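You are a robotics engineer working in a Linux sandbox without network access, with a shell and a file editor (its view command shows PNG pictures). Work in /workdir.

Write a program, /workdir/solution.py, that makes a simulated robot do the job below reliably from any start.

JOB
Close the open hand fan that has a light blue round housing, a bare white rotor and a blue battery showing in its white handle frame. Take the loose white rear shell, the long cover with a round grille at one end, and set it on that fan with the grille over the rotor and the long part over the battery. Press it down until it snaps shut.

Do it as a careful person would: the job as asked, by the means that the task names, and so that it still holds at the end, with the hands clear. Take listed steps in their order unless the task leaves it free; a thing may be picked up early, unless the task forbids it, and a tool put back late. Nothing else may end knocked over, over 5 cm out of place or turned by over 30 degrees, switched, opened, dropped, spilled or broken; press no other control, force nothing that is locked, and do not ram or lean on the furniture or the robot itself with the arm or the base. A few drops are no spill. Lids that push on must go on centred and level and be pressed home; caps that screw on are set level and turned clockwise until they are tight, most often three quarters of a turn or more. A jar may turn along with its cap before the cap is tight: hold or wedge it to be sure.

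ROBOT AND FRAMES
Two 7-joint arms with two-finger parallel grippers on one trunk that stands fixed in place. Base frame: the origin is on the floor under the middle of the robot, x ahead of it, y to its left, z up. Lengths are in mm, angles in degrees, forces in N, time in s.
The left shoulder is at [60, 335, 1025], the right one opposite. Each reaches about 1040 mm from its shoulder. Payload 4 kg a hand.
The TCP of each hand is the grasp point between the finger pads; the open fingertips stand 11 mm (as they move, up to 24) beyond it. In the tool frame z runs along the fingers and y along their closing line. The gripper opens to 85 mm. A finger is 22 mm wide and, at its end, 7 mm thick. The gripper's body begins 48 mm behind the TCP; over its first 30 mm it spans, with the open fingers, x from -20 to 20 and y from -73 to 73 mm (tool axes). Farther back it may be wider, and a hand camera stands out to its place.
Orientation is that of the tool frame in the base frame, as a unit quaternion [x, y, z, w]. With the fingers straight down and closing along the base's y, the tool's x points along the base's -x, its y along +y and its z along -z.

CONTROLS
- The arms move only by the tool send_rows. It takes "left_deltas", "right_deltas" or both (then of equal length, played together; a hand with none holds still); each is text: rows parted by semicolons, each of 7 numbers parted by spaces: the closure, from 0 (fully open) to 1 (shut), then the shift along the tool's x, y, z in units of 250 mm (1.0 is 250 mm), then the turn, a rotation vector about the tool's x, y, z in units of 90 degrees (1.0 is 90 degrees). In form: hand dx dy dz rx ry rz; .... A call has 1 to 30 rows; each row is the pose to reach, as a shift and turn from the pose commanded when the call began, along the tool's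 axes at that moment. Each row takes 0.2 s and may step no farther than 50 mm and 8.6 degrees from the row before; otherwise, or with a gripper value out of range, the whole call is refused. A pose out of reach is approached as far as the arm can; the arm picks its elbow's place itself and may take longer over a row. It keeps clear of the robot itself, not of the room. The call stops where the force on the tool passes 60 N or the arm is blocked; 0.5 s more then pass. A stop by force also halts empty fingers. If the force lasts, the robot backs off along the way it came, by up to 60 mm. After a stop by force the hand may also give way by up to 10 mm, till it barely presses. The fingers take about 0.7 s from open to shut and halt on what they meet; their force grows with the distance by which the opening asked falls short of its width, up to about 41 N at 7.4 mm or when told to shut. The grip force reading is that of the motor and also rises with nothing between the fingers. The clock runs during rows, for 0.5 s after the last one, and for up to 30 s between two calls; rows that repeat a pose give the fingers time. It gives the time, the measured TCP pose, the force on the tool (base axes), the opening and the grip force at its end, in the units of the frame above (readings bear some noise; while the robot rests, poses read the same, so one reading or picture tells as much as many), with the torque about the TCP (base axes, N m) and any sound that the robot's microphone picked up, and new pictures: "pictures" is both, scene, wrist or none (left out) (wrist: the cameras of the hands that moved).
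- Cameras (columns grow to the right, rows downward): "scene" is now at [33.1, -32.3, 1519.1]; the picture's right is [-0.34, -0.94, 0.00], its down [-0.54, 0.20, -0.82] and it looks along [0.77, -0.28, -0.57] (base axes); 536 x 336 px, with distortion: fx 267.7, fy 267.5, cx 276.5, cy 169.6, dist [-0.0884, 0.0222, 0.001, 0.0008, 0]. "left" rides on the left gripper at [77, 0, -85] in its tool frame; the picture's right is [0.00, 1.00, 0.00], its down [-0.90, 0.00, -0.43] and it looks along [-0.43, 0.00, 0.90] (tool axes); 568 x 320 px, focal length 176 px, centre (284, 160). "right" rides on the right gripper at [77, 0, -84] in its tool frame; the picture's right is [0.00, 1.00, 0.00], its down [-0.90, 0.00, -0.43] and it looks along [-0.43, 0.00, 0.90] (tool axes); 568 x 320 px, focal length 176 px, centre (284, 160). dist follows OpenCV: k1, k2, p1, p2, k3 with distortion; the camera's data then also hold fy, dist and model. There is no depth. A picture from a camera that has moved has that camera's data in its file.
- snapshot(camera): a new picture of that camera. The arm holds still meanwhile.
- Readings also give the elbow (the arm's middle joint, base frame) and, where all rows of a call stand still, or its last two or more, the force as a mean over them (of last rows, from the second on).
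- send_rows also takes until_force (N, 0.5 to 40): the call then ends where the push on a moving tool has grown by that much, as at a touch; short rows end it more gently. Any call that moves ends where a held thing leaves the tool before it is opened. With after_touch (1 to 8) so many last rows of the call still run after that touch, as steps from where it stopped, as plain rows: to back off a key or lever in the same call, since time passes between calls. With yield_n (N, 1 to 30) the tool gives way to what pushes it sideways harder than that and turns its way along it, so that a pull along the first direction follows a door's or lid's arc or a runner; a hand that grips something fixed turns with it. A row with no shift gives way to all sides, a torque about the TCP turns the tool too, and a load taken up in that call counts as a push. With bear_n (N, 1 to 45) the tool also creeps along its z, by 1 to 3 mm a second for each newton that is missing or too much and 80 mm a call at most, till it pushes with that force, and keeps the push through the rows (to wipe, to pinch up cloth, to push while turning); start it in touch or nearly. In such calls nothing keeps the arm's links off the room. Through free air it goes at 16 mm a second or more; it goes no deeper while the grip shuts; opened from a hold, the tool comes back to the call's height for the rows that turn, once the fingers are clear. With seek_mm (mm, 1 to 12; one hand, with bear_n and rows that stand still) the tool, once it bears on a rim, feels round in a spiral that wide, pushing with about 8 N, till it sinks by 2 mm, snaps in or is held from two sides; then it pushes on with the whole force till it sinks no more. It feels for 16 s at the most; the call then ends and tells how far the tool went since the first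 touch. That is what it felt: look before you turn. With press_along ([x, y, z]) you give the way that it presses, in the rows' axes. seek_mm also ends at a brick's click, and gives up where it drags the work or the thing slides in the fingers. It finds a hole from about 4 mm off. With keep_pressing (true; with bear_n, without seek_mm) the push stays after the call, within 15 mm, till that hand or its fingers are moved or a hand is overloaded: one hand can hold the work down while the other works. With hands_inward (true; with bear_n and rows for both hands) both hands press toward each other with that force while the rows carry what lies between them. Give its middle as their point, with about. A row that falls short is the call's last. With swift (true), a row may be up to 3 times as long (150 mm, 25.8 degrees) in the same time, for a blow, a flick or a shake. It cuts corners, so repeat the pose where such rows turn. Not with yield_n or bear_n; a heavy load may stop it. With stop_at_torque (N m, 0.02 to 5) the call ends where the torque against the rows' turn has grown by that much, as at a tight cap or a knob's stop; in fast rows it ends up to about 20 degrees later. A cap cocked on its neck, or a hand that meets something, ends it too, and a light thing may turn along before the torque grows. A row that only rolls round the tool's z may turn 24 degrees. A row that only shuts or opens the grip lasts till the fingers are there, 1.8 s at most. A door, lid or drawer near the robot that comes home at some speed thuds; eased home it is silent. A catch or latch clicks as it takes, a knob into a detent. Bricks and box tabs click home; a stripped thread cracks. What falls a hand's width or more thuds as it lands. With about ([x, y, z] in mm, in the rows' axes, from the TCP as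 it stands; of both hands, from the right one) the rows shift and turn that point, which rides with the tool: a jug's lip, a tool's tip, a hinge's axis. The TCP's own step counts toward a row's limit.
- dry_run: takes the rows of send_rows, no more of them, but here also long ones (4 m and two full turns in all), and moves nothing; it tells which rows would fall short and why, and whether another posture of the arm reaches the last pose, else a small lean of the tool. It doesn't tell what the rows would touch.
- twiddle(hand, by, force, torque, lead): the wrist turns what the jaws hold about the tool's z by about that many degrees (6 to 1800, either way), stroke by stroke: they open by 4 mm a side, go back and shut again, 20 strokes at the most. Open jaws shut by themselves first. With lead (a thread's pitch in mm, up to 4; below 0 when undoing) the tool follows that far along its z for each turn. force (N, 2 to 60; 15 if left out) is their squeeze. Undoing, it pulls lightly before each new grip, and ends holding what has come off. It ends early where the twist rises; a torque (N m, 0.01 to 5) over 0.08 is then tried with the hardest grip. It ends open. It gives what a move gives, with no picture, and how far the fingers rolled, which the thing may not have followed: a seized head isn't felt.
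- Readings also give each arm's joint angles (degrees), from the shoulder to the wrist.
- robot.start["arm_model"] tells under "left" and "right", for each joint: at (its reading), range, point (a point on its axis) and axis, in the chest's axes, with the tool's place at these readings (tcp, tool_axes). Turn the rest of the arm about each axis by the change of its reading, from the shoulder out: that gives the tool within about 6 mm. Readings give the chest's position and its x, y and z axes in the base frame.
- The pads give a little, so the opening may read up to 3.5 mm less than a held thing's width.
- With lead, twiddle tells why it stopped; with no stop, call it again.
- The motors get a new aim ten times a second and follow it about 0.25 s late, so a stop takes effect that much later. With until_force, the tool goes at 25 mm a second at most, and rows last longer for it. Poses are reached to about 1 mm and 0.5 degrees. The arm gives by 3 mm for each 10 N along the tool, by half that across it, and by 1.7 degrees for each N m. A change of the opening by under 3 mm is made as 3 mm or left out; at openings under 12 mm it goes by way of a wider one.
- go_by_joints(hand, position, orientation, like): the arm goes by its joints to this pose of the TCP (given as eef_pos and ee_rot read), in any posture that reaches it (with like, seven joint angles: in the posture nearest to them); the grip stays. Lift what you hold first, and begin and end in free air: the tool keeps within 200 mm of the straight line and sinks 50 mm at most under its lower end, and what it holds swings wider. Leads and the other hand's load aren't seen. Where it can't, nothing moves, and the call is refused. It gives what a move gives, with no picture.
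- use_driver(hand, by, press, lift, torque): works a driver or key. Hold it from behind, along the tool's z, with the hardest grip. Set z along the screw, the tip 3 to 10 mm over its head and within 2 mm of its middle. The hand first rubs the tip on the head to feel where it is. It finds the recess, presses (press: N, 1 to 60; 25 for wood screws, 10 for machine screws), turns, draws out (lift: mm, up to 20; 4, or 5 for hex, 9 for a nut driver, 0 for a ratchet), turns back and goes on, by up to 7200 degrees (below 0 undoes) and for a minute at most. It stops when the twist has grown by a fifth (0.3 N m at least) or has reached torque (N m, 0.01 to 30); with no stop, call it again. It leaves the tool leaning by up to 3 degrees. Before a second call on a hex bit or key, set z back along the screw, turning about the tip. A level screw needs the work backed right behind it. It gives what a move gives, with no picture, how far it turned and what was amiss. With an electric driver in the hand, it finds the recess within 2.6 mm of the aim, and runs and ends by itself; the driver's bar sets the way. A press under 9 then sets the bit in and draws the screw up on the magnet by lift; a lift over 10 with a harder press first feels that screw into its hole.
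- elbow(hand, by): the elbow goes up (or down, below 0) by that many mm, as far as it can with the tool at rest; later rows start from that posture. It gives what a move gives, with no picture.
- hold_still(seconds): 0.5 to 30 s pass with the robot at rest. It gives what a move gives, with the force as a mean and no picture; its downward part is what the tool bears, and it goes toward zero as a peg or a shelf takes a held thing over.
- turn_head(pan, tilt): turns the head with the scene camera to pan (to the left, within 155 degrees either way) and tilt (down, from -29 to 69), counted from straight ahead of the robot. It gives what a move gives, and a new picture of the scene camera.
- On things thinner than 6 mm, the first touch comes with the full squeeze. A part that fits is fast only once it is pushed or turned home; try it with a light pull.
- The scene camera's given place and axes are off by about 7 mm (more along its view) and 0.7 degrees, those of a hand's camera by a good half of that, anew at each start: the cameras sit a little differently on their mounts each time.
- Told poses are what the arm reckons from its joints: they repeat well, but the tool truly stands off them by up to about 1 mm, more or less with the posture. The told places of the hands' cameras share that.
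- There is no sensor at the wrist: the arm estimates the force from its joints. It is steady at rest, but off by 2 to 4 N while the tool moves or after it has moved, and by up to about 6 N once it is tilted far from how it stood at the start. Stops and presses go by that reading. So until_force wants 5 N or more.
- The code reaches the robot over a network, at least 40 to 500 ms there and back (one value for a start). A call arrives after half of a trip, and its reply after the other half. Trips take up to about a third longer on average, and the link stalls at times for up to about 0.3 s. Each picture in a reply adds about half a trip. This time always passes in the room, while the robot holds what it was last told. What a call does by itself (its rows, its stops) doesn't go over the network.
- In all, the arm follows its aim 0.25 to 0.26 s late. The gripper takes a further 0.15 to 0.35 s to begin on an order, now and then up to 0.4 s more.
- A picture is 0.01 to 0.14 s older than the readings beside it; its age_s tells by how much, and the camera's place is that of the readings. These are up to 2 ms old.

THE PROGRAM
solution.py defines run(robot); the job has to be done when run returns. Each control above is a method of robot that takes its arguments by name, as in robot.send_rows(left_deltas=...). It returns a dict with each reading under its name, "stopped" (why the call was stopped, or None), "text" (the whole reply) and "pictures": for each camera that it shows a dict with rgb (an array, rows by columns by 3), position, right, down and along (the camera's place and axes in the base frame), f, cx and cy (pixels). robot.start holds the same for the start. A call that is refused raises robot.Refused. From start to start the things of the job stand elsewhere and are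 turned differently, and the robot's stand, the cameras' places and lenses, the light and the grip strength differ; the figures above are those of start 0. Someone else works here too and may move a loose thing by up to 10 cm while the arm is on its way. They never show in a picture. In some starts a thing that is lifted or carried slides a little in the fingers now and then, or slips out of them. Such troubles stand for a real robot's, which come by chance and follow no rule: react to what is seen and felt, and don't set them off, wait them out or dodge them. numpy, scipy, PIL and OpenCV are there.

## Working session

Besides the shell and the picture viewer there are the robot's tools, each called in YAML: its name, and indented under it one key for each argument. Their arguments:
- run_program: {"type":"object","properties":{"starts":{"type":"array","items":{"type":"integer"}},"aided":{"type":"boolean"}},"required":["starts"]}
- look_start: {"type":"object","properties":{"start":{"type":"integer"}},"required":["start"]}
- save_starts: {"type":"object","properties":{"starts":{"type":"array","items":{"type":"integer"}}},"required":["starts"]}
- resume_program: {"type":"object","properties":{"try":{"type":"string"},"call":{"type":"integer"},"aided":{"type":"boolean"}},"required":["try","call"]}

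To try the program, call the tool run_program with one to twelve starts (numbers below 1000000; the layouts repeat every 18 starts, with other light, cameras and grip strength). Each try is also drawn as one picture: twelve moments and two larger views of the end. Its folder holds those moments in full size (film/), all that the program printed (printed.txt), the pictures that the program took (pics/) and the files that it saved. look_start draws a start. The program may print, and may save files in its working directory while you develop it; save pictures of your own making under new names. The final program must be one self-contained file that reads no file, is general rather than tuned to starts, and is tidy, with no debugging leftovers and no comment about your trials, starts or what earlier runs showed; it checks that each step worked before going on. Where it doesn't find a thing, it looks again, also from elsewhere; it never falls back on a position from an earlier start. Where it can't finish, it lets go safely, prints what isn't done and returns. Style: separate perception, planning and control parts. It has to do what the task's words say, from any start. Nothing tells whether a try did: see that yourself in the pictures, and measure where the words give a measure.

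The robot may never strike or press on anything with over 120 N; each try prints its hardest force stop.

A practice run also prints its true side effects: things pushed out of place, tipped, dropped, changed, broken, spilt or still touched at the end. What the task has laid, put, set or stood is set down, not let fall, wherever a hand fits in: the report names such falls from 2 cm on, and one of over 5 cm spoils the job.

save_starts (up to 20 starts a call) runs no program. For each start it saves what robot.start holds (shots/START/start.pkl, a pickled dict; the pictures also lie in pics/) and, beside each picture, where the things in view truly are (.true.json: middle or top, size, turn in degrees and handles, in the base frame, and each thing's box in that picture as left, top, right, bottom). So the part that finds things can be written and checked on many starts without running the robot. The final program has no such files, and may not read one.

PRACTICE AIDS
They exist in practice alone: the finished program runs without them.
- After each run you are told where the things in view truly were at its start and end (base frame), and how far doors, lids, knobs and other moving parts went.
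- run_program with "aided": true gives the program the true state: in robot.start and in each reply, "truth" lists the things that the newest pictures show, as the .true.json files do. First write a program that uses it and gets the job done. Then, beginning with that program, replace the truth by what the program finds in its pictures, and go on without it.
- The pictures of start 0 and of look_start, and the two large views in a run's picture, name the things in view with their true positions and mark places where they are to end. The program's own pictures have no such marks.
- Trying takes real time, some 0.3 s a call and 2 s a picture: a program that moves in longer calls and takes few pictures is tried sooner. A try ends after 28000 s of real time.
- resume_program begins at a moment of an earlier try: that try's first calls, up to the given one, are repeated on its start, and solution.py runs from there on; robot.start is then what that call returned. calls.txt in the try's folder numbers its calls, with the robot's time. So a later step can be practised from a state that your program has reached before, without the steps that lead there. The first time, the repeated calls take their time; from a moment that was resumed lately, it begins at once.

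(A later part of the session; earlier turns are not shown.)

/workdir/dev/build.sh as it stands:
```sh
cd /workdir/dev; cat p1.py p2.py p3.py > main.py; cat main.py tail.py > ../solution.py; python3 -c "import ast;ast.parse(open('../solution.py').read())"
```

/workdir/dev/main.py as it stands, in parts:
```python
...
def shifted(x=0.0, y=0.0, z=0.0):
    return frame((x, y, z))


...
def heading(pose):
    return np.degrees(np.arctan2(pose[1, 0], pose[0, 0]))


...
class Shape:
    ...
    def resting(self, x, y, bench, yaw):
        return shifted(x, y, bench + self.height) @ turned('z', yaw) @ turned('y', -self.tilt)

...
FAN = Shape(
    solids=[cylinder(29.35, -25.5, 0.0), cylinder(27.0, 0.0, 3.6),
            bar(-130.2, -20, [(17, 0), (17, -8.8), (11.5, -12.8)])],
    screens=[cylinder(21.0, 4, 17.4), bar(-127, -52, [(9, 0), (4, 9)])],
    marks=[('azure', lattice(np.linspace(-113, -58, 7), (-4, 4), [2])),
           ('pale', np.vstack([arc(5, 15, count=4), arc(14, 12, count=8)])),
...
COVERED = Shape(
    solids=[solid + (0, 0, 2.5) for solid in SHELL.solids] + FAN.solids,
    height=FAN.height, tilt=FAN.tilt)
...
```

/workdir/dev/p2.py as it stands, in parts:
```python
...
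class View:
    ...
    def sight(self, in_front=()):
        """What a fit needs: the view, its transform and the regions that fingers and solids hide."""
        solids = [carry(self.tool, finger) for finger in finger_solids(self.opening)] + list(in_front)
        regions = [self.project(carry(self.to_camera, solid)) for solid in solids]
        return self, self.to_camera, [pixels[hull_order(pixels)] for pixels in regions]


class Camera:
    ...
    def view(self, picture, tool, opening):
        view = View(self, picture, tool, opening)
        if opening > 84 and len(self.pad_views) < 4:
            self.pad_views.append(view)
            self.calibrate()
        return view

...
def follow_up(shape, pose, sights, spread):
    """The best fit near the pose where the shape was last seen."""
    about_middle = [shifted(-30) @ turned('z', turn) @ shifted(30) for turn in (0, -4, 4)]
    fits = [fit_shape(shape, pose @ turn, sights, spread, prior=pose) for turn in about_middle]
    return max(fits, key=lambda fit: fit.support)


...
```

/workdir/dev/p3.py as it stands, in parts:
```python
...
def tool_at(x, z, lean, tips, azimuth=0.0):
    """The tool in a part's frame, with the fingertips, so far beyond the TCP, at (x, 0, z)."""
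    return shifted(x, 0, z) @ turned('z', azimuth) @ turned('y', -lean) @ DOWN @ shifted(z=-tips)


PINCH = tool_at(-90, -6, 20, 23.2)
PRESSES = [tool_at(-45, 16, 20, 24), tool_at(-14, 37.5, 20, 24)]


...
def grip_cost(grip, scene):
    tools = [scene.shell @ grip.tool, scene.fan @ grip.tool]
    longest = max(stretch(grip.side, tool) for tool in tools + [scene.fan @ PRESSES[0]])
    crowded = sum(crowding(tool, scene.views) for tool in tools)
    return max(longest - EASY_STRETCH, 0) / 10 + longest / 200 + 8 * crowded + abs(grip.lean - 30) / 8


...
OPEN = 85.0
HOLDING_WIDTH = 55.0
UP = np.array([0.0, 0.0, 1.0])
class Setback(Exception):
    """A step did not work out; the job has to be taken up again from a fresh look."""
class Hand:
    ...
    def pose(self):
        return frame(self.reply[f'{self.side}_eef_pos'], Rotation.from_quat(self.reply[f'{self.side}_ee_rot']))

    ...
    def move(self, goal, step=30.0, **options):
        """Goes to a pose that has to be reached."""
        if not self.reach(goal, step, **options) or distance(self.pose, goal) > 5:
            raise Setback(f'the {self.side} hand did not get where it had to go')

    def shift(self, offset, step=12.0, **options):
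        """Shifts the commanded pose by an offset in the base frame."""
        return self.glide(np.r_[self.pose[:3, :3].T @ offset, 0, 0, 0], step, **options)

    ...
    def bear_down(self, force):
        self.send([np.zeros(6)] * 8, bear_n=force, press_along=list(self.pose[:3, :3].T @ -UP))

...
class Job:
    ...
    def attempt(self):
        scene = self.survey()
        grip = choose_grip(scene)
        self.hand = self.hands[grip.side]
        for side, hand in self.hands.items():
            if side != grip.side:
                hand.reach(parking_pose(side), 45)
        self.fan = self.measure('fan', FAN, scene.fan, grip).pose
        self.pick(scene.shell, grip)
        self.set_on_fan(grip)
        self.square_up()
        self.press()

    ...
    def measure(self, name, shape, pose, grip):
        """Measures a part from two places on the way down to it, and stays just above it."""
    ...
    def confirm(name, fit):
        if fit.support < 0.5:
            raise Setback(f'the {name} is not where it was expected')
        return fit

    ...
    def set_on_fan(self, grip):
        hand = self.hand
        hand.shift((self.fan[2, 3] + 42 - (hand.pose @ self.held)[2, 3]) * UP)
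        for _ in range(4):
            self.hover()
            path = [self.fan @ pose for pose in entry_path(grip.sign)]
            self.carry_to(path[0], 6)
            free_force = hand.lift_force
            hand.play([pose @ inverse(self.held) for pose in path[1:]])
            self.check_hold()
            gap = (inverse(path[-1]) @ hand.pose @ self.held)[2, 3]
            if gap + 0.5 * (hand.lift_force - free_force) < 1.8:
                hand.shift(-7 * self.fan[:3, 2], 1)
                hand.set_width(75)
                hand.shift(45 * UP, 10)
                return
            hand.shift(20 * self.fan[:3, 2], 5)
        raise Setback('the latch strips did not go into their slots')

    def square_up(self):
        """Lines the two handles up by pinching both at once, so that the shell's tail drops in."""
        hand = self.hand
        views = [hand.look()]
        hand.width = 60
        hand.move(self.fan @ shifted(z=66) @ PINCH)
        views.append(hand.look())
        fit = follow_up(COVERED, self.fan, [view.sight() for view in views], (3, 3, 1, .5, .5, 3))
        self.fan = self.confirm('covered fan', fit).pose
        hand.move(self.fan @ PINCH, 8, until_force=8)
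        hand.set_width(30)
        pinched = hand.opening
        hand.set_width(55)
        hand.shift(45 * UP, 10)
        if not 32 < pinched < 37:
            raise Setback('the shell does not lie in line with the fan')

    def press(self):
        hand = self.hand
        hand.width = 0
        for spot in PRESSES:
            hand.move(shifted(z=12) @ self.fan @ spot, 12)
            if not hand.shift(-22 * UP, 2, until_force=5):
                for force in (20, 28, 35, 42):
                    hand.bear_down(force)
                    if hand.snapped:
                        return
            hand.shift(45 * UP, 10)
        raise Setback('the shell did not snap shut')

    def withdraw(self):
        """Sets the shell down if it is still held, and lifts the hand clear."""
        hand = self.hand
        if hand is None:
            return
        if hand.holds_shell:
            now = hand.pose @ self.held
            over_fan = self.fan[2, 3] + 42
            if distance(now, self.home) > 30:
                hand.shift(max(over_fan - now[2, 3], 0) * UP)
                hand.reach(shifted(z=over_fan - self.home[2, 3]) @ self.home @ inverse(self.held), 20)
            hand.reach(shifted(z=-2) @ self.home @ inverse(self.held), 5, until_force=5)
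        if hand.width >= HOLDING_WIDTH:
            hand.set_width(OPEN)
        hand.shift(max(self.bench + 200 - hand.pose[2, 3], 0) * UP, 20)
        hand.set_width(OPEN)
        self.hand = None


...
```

View /workdir/dev/a.png

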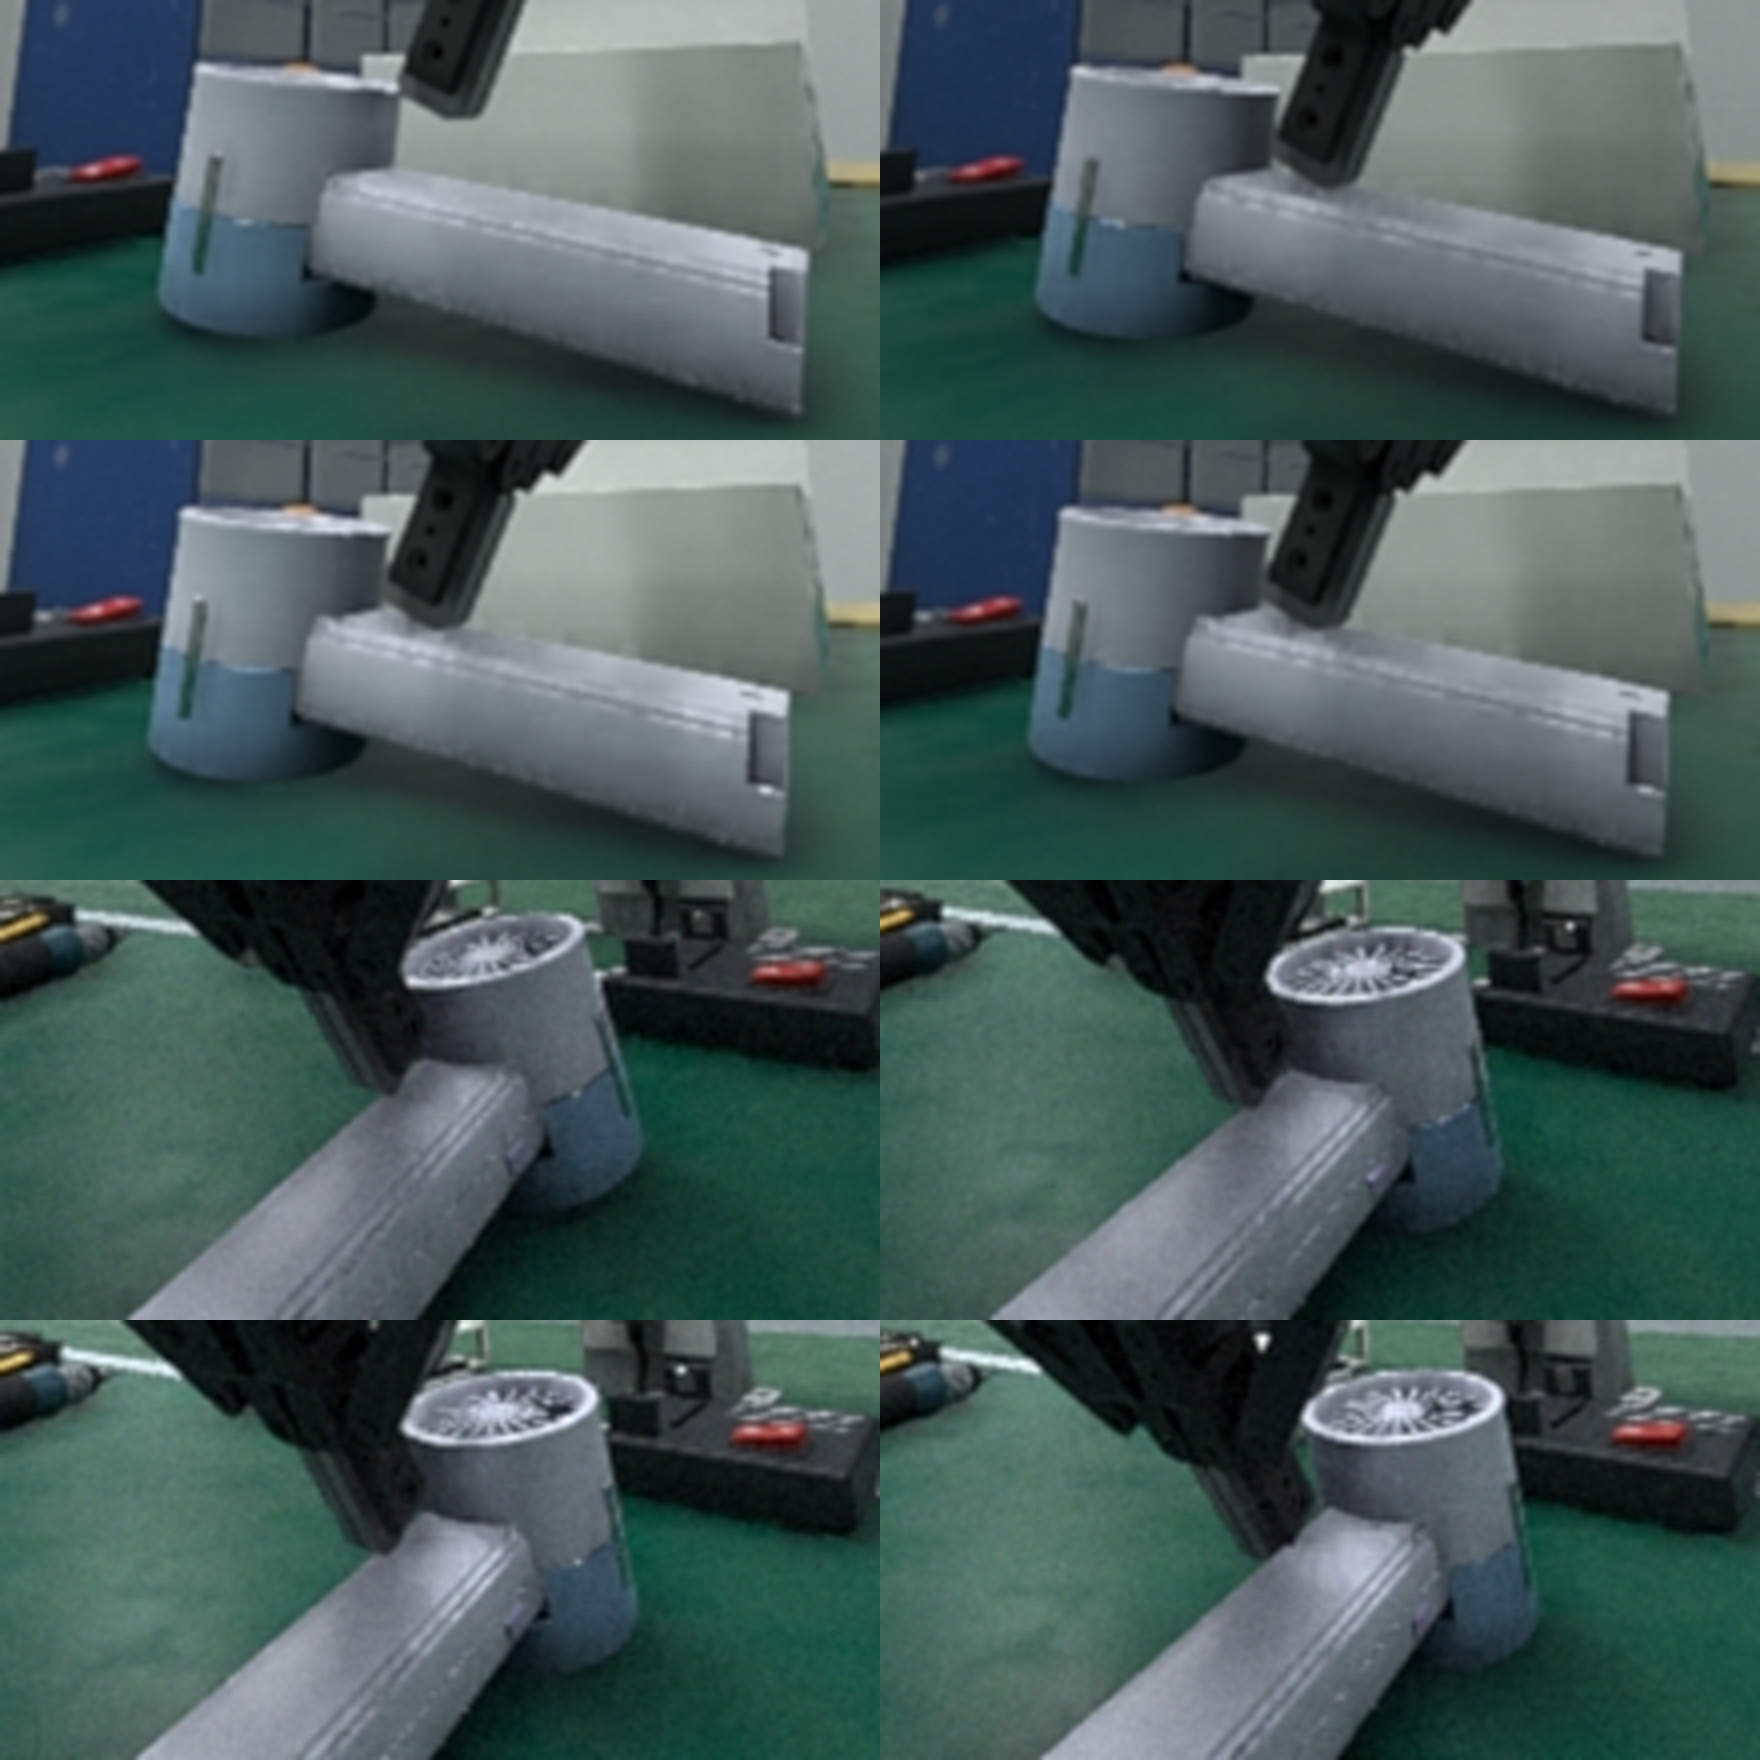

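```bash
cd /workdir/dev && python3 - <<'E'
s=open('p3.py').read()
s=s.replace("""PRESSES = [tool_at(-45, 16, 20, 24), tool_at(-14, 37.5, 20, 24)]
""","""NUDGE = tool_at(-50, 23, 20, 24)
PRESS = tool_at(-44, 23, 20, 24)
""").replace("PRESSES[0]","PRESS")
s=s.replace("""                hand.shift(-7 * self.fan[:3, 2], 1)
""","""                hand.shift(self.fan[:3, :3] @ (-2.5, 0, -4.5), 1)
""")
s=s.replace("""        self.fan = self.confirm('covered fan', fit).pose
""","""        pose = self.confirm('covered fan', fit).pose
        self.fan = FAN.resting(*pose[:2, 3], self.bench, heading(pose))
""")
s=s.replace("""follow_up(COVERED, self.fan, [view.sight() for view in views], (3, 3, 1, .5, .5, 3))""","""follow_up(COVERED, self.fan, [view.sight() for view in views], (3, 3, 1, .5, 2, 3))""")
s=s.replace("""        self.fan = self.measure('fan', FAN, scene.fan, grip).pose
""","""        self.fan = self.measure('fan', FAN, scene.fan, grip).pose
        self.bench = self.fan[2, 3] - FAN.height
""")
old=s[s.index("    def press(self):"):s.index("    def withdraw")]
s=s.replace(old,'''    def press(self):
        """Nudges the shell forward until its head drops over the fan's lip, then presses it shut."""
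        hand = self.hand
        hand.width = 0
        hand.move(shifted(z=15) @ self.fan @ NUDGE, 12)
        hand.move(self.fan @ NUDGE, 5, until_force=8)
        hand.shift(15 * self.fan[:3, 0], 0.8, until_force=8)
        hand.shift(-4 * self.fan[:3, 0], 2)
        if not hand.shift(-16 * UP, 2, until_force=5):
            for force in (12, 17, 20, 23, 27, 32, 38):
                hand.bear_down(force)
                if hand.snapped:
                    return
        raise Setback('the shell did not snap shut')

''')
s=s.replace("HOLDING_WIDTH = 55.0","HOLDING_WIDTH = 52.0")
s=s.replace("PRESS = tool_at(-44, 23, 20, 24)\n","").replace("scene.fan @ PRESS","scene.fan @ shifted(15) @ NUDGE")
open('p3.py','w').write(s)
E
sh build.sh
cat > tr.sh <<'E'
# usage: tr.sh RUNPREFIX [from-pattern]
for d in /workdir/runs/$1*; do echo "== $d"; sed -n "/${2:-SCENE}/,\$p" $d/trace.txt | sed -E 's/stopped in row .* hand\): //; s/the force on the tool change[d ]*/touch/; s/set_on_fan/set/; s/ +/ /g; s/, /,/g' | cut -c1-170; done
E
```

```text
(no output)
```

run_program:
  starts: [2,3]
  aided: true

```text
start 2: the program ran to its end; ended at 79 s after 44 calls; force stops 0; side effects: none; picture: runs/025_start2/film.png
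truly, at the start (base frame, mm): handle frame middle [786.0, -72.0, 781.0], turned -88.0 degrees; battery cell middle [751.0, -73.0, 777.0], turned -88.0 degrees; packed fan box middle [810.0, -255.0, 799.0], turned -90.0 degrees; rear shell middle [733.0, 120.0, 779.0], turned -90.0 degrees; fan rotor middle [836.0, -70.0, 796.0], turned to 0.0 degrees (shut 0.0, open 360.0); box lid middle [810.0, -411.0, 881.0], turned to 100.0 degrees (shut 0.0, open 170.0); open hand fan middle [838.0, -70.0, 776.0], turned -88.0 degrees; empty fan box middle [810.0, -365.0, 799.0], turned -90.0 degrees; driver lever middle [831.0, 303.0, 802.0], turned to -0.0 degrees (shut 0.0, open 7.0); electric screwdriver middle [822.0, 300.0, 778.0], turned -71.0 degrees
truly, at the end (base frame, mm): handle frame middle [789.0, -71.0, 781.0], turned -88.0 degrees; rear shell middle [789.0, -71.0, 793.0], turned -88.0 degrees; fan rotor middle [839.0, -69.0, 796.0], turned to -0.2 degrees (shut 0.0, open 360.0); battery cell middle [755.0, -73.0, 777.0], turned -88.0 degrees; open hand fan middle [842.0, -69.0, 776.0], turned -88.0 degrees; packed fan box middle [810.0, -255.0, 799.0], turned -90.0 degrees; charger switch middle [969.0, -112.0, 787.0], turned to -0.0 degrees (shut 0.0, open 20.0); cell charger middle [995.0, -90.0, 780.0], turned -90.0 degrees; rubber stamp middle [970.0, -235.0, 798.0], turned -90.0 degrees; cell charger cord middle [1066.0, -50.0, 769.0]; second left small parts cabinet drawer middle [1075.0, -235.0, 935.0], slid to 0.0 (shut 0.0, open 125.0); empty fan box middle [810.0, -365.0, 799.0], turned -90.0 degrees; third left small parts cabinet drawer middle [1075.0, -235.0, 862.0], slid to 0.0 (shut 0.0, open 125.0); cell charger plug middle [1112.0,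 -10.0, 830.0], turned -90.0 degrees; box lid middle [810.0, -411.0, 881.0], turned to 100.0 degrees (shut 0.0, open 170.0); bottom left small parts cabinet drawer middle [1075.0, -235.0, 789.0], slid to 0.0 (shut 0.0, open 125.0)
truly, parts that move: fan rotor turns from 0 (shut) to 360 (open) degrees: 0 at the start, -0.2 to 0 on the way, -0.2 at the end; box lid turns from 0 (shut) to 170 (open) degrees: 100 at the start, 100 to 100 on the way, 100 at the end; driver lever turns from 0 (shut) to 7 (open) degrees: -0 at the start, -0 to -0 on the way, -0 at the end; charger switch turns from 0 (shut) to 20 (open) degrees: -0 at the start, -0 to -0 on the way, -0 at the end; top left small parts cabinet drawer slides from 0 (shut) to 125 (open) mm: 0 at the start, 0 to 0 on the way, 0 at the end; second left small parts cabinet drawer slides from 0 (shut) to 125 (open) mm: 0 at the start, 0 to 0 on the way, 0 at the end; third left small parts cabinet drawer slides from 0 (shut) to 125 (open) mm: 0 at the start, 0 to 0 on the way, 0 at the end; bottom left small parts cabinet drawer slides from 0 (shut) to 125 (open) mm: 0 at the start, 0 to 0 on the way, 0 at the end
The shell has snapped shut on the fan.

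start 3: the program ran to its end; ended at 76 s after 45 calls; force stops 0; side effects: none; picture: runs/025_start3/film.png
truly, at the start (base frame, mm): handle frame middle [786.0, -22.0, 781.0], turned -88.0 degrees; rear shell middle [733.0, 170.0, 779.0], turned -90.0 degrees; box lid middle [746.0, -361.0, 881.0], turned to 100.0 degrees (shut 0.0, open 170.0); driver lever middle [831.0, 353.0, 802.0], turned to -0.0 degrees (shut 0.0, open 7.0); packed fan box middle [746.0, -205.0, 799.0], turned -90.0 degrees; electric screwdriver middle [822.0, 350.0, 778.0], turned -71.0 degrees; battery cell middle [751.0, -23.0, 777.0], turned -88.0 degrees; empty fan box middle [746.0, -315.0, 799.0], turned -90.0 degrees
truly, at the end (base frame, mm): handle frame middle [789.0, -21.0, 781.0], turned -88.0 degrees; rear shell middle [789.0, -21.0, 793.0], turned -88.0 degrees; fan rotor middle [839.0, -19.0, 796.0], turned to 1.3 degrees (shut 0.0, open 360.0); battery cell middle [754.0, -22.0, 777.0], turned -88.0 degrees; open hand fan middle [841.0, -19.0, 776.0], turned -88.0 degrees; packed fan box middle [746.0, -205.0, 799.0], turned -90.0 degrees; charger switch middle [969.0, -62.0, 787.0], turned to -0.0 degrees (shut 0.0, open 20.0); rubber stamp middle [906.0, -185.0, 798.0], turned -90.0 degrees; cell charger middle [995.0, -40.0, 780.0], turned -90.0 degrees; cell charger cord middle [1066.0, 0.0, 769.0]; empty fan box middle [746.0, -315.0, 799.0], turned -90.0 degrees; second left small parts cabinet drawer middle [1075.0, -185.0, 935.0], slid to 0.0 (shut 0.0, open 125.0); top left small parts cabinet drawer middle [1075.0, -185.0, 1008.0], slid to 0.0 (shut 0.0, open 125.0); third left small parts cabinet drawer middle [1075.0, -185.0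, 862.0], slid to 0.0 (shut 0.0, open 125.0); cell charger plug middle [1112.0, 40.0, 830.0], turned -90.0 degrees; box lid middle [746.0, -361.0, 881.0], turned to 100.0 degrees (shut 0.0, open 170.0)
truly, parts that move: box lid turns from 0 (shut) to 170 (open) degrees: 100 at the start, 100 to 100 on the way, 100 at the end; driver lever turns from 0 (shut) to 7 (open) degrees: -0 at the start, -0 to -0 on the way, -0 at the end; fan rotor turns from 0 (shut) to 360 (open) degrees: 0 at the start, 0 to 1.3 on the way, 1.3 at the end; top left small parts cabinet drawer slides from 0 (shut) to 125 (open) mm: 0 at the start, 0 to 0 on the way, 0 at the end; second left small parts cabinet drawer slides from 0 (shut) to 125 (open) mm: 0 at the start, 0 to 0 on the way, 0 at the end; top second small parts cabinet drawer slides from 0 (shut) to 125 (open) mm: 0 at the start, 0 to 0 on the way, 0 at the end; charger switch turns from 0 (shut) to 20 (open) degrees: -0 at the start, -0 to -0 on the way, -0 at the end; third left small parts cabinet drawer slides from 0 (shut) to 125 (open) mm: 0 at the start, 0 to 0 on the way, 0 at the end
The shell has snapped shut on the fan.
```

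```bash
cd /workdir && sh dev/tr.sh 025 'FIT pick shell'
```

```text
== /workdir/runs/025_start2
FIT pick shell [783.9 118.9 774.4 -0.2 -6.7 -0.1] 0.9 
 24.3 pick r [-49.2 190.7 -6. -0.1 1.6 -2. ] F [ 0.8 -1.2 2.4] o 56.0 12.7 frame[786,-72,781]2/7 shell[733,120,779]0/6
 25.6 pick r [-48. 189.7 7.8 -0.1 1.6 -1.9] F [ 0.5 -0.3 -1.4] o 56.0 10.9 frame[786,-72,781]2/7 shell[732,119,793]0/6
 27.3 set r [-42.4 189.7 48.9 -0.1 1.6 -2. ] F [-0.9 -2.5 -3. ] o 56.0 11.2 frame[786,-72,781]2/7 shell[732,119,834]0/6
 30.2 set.hover r [ 0.2 0. 42.8 0. -0.2 -0.1] F [-0.4 -2.6 -1.4] o 56.0 10.7 frame[786,-72,781]2/7 shell[781,-71,833]2/7
FIT set.hover shell [832.5 -71.1 830.3 2.7 -7.7 -0.3] 0.63 [ 0.5 -0.7 -0.9 0. 0.2 1.2]
 31.8 set.hover r [-0.1 0.1 29.5 0. 0. -0. ] F [ 1.4 -0.9 -0.8] o 59.2 18.5 frame[786,-72,781]2/7 shell[781,-69,822]1/8
FIT set.hover shell [832.9 -69.5 818.4 0.5 -7.9 -0.1] 0.73 [-0.4 0.9 0.5 -0. -0.2 -1.1]
FIT set.hover fan [837.9 -70.7 788.8 1.4 -7.8 -0.2] 0.97 [ 0.4 -0.2 0.1 -0. 0. -0.3]
 33.7 set r [-0.3 2.9 20.4 -3.9 0.2 0. ] F [-0.2 -1.6 -0.2] o 59.6 26.7 frame[786,-72,781]2/7 shell[783,-67,813]1/8
 39.6 set r [ 0. -0.2 7.7 -0. -0.3 0.2] F [ 1.9 -1.2 0. ] o 59.6 25.8 frame[786,-72,781]1/7 shell[786,-72,800]2/8
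 41.7 set r [-1.6 0.1 4.4 -0.1 -0.4 0.1] F [ 2. -2.6 0. ] o 59.6 27.2 frame[786,-72,781]2/7 shell[784,-71,796]2/8
 43.4 set r [823.3 -74.8 816. ] F [ 0.3 -0.8 -2.1] o 75.6 0.0 frame[785,-72,781]2/7 shell[785,-72,793]2/7
 45.4 set r [822.9 -74.3 861.3] F [-0.1 -0.6 -1.4] o 75.6 0.0 frame[785,-72,781]2/7 shell[785,-72,793]2/7
 47.6 square_up r [730.4 -73.4 857.2] F [ 0.2 -1.7 -0.8] o 60.4 0.0 frame[785,-72,781]2/7 shell[785,-72,793]2/7
FIT square_up covered fan [836.9 -70. 787.8 2.2 -7.1 0.1] 0.84 [-1.1 0.8 -0.8 0.4 0.7 0.9]
 51.6 square_up r [737.7 -74. 791.1] F [-0.2 -0.8 -0.4] o 60.4 0.1 frame[785,-72,781]2/7 shell[785,-72,793]2/7
 53.8 square_up r [737.8 -74.6 791.5] F [-1.5 -2.7 -0.9] o 34.0 17.9 frame[785,-72,781]2/7 shell[785,-72,793]2/7
 55.7 square_up r [737.8 -74.6 791.5] F [-1.3 -2.7 -1. ] o 55.2 0.0 frame[785,-72,781]2/7 shell[785,-72,793]2/7
 57.6 square_up r [737.7 -74.8 836.7] F [ 0.1 -1.5 -1.3] o 55.2 0.1 frame[785,-72,781]2/7 shell[785,-72,793]2/7
 59.8 press r [773.7 -71.6 840.8] F [ 0.6 -2.1 0.9] o 0.0 19.6 frame[785,-72,781]2/7 shell[785,-72,793]2/7
 61.3 press r [773.8 -72.5 826.5] F [-0.9 -1.4 -1.2] o 0.0 19.8 frame[785,-72,781]2/7 shell[785,-72,793]2/7
 66.1 press r [788. -72.3 828.4] F [-2. -0.5 -0.8] o 0.0 20.0 frame[787,-72,782]2/3 shell[789,-71,795]2/2
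 67.4 press r [784.5 -72.4 828.3] F [-1.6 -0.4 -0.7] o 0.0 17.0 frame[786,-72,781]3/7 shell[787,-72,794]2/6
 69.5 press r [784.5 -71.6 821.7] F [ 0. -1.1 0.1] o 0.0 16.2 touchframe[786,-72,781]2/7 shell[786,-71,793]2/7
 71.8 press r [785.8 -71. 820.9] F [-4.6 -2.4 12.9] o 0.0 16.3 frame[787,-71,780]2/7 shell[788,-71,793]2/7
 74.1 press r [786.6 -70.9 820.9] F [-5.5 -3.3 17.3] o 0.0 17.2 snap frame[789,-71,780]2/7 shell[789,-70,793]2/7
The shell has snapped shut on the fan.
 76.5 withdraw r [786. -72. 943.1] F [ 0.3 -1.7 -0.4] o 0.0 19.8 frame[789,-71,781]2/7 shell[789,-71,793]2/7
 78.6 withdraw r [786. -72.1 943.4] F [ 0.3 -1.9 -0.3] o 85.2 0.1 frame[789,-71,781]2/7 shell[789,-71,793]2/7
== /workdir/runs/025_start3
FIT pick shell [783.8 170.3 774.9 -0.1 -6.4 0.1] 0.86 
 22.3 pick r [-48.9 191.6 -7. 0. 1.3 -1.8] F [-1.1 -2.2 3.1] o 56.1 12.2 frame[786,-22,781]2/7 shell[734,170,779]0/6
 23.6 pick r [-48. 191.3 6.7 0.1 1.4 -1.7] F [ 0. -0.8 0.5] o 56.1 11.8 frame[786,-22,781]2/7 shell[733,170,792]0/6
 25.2 set r [-41.7 191.2 49.9 0.1 1.4 -1.7] F [-1. -1. -0.4] o 56.1 12.1 frame[786,-22,781]2/7 shell[734,170,836]0/6
 28.0 set.hover r [-0.6 -0.3 41.2 -0.1 0.1 -0.3] F [-0.9 -0.2 0.6] o 56.1 12.3 frame[786,-22,781]2/7 shell[781,-21,833]1/7
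FIT set.hover shell [833.8 -19.9 829.9 1.4 -8.4 -0.6] 0.69 [ 2.5 -0.2 -1.5 -0.3 -0.7 0.1]
 29.2 set.hover r [-0. -0.1 30.9 0.1 0. 0.2] F [ 0.2 -0.4 -0.1] o 59.1 20.1 frame[786,-22,781]2/7 shell[780,-22,824]2/7
FIT set.hover shell [830.9 -20.1 821.4 1.5 -7.2 -0.1] 0.72 [-2.2 -0.4 0.8 0. 0.7 -0.4]
FIT set.hover fan [837. -19.7 790.3 1.5 -7.8 -0.2] 0.9 [-0.4 -0.2 0.1 -0. 0. -0.1]
 31.0 set r [ 0.1 3.4 20.1 -3.9 -0.2 -0.1] F [-0.3 -0.3 0.7] o 59.7 29.5 frame[786,-22,781]2/7 shell[783,-17,813]1/9
 36.8 set r [ 0.1 -0.6 8.2 -0.3 0.1 -0.2] F [-1.2 -1.7 2.3] o 59.7 29.2 frame[786,-25,781]4/7 shell[784,-22,801]2/7
 38.8 set r [-2.6 0.2 4.9 -0.1 0.4 -0.2] F [ 0.1 -1.1 4.4] o 59.7 29.8 frame[785,-24,780]4/7 shell[782,-21,799]2/6
 40.6 set r [821.6 -24. 816.7] F [-1.3 -0.9 0.5] o 75.2 0.1 frame[785,-24,781]4/7 shell[782,-22,799]2/6
 42.4 set r [822.3 -24.1 861.9] F [-1. -1. 0.6] o 75.2 0.0 frame[785,-24,781]4/7 shell[782,-22,799]2/6
 44.4 square_up r [728.3 -22.2 858.8] F [-0.8 -0.6 -0.3] o 60.4 0.0 frame[785,-24,781]4/7 shell[782,-22,799]2/6
FIT square_up covered fan [833. -19.9 792.4 2.2 -4.8 -0.3] 0.72 [-3.7 -0.1 2.6 -0.1 3. 0.8]
 48.1 square_up r [733.7 -24.4 792.7] F [-1. -1.2 1.6] o 60.4 0.1 frame[785,-24,781]4/7 shell[782,-22,799]2/6
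 49.9 square_up r [734.5 -24.1 793.3] F [ 0.1 -1.8 1. ] o 34.0 17.4 frame[785,-23,781]2/7 shell[782,-23,798]2/6
 51.5 square_up r [734.5 -24.2 793.3] F [-0.1 -0.9 1.3] o 55.1 0.1 frame[785,-22,781]2/7 shell[782,-22,795]2/9
 53.3 square_up r [734.3 -24.3 838.7] F [-0.1 -0.3 -0.6] o 55.1 0.0 frame[785,-22,781]2/7 shell[782,-22,795]2/9
 55.2 press r [769.5 -22. 843. ] F [-1.9 -1.5 -0.2] o 0.0 21.5 frame[785,-22,781]2/7 shell[782,-22,795]2/9
 56.9 press r [769.6 -22.4 827.6] F [-1.9 -1.1 1.5] o 0.0 22.3 frame[785,-22,781]2/7 shell[782,-22,795]2/9
 61.5 press r [784. -21.6 829. ] F [-1.3 0.3 0.7] o 0.0 20.0 frame[786,-23,781]2/6 shell[786,-22,794]2/6
 62.7 press r [780.8 -22.1 829. ] F [ 0.1 -0.2 0.5] o 0.0 21.9 frame[785,-22,781]2/7 shell[786,-22,793]2/7
 64.7 press r [781. -21.8 821.7] F [-0.8 -0.6 1.7] o 0.0 19.9 touchframe[786,-22,781]2/7 shell[786,-22,793]2/7
 66.9 press r [781.9 -21. 821.2] F [-2.4 -1.3 10.9] o 0.0 19.9 frame[786,-22,780]2/7 shell[787,-21,793]2/7
 69.2 press r [783. -20.5 821.2] F [-5.7 -2.7 18.7] o 0.0 19.6 frame[788,-21,780]2/7 shell[788,-20,793]2/7
 71.3 press r [783.5 -20.3 820.9] F [-5.1 -2.8 21.3] o 0.0 20.3 snap frame[789,-20,780]2/7 shell[789,-20,793]2/7
The shell has snapped shut on the fan.
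 73.8 withdraw r [783.2 -20.9 942.7] F [-0.6 -2. 0.9] o 0.0 21.8 frame[789,-21,781]2/7 shell[789,-21,793]2/7
 75.8 withdraw r [783.3 -20.9 942.7] F [-0.6 -2. 0.9] o 84.8 0.0 frame[789,-21,781]2/7 shell[789,-21,793]2/7
```

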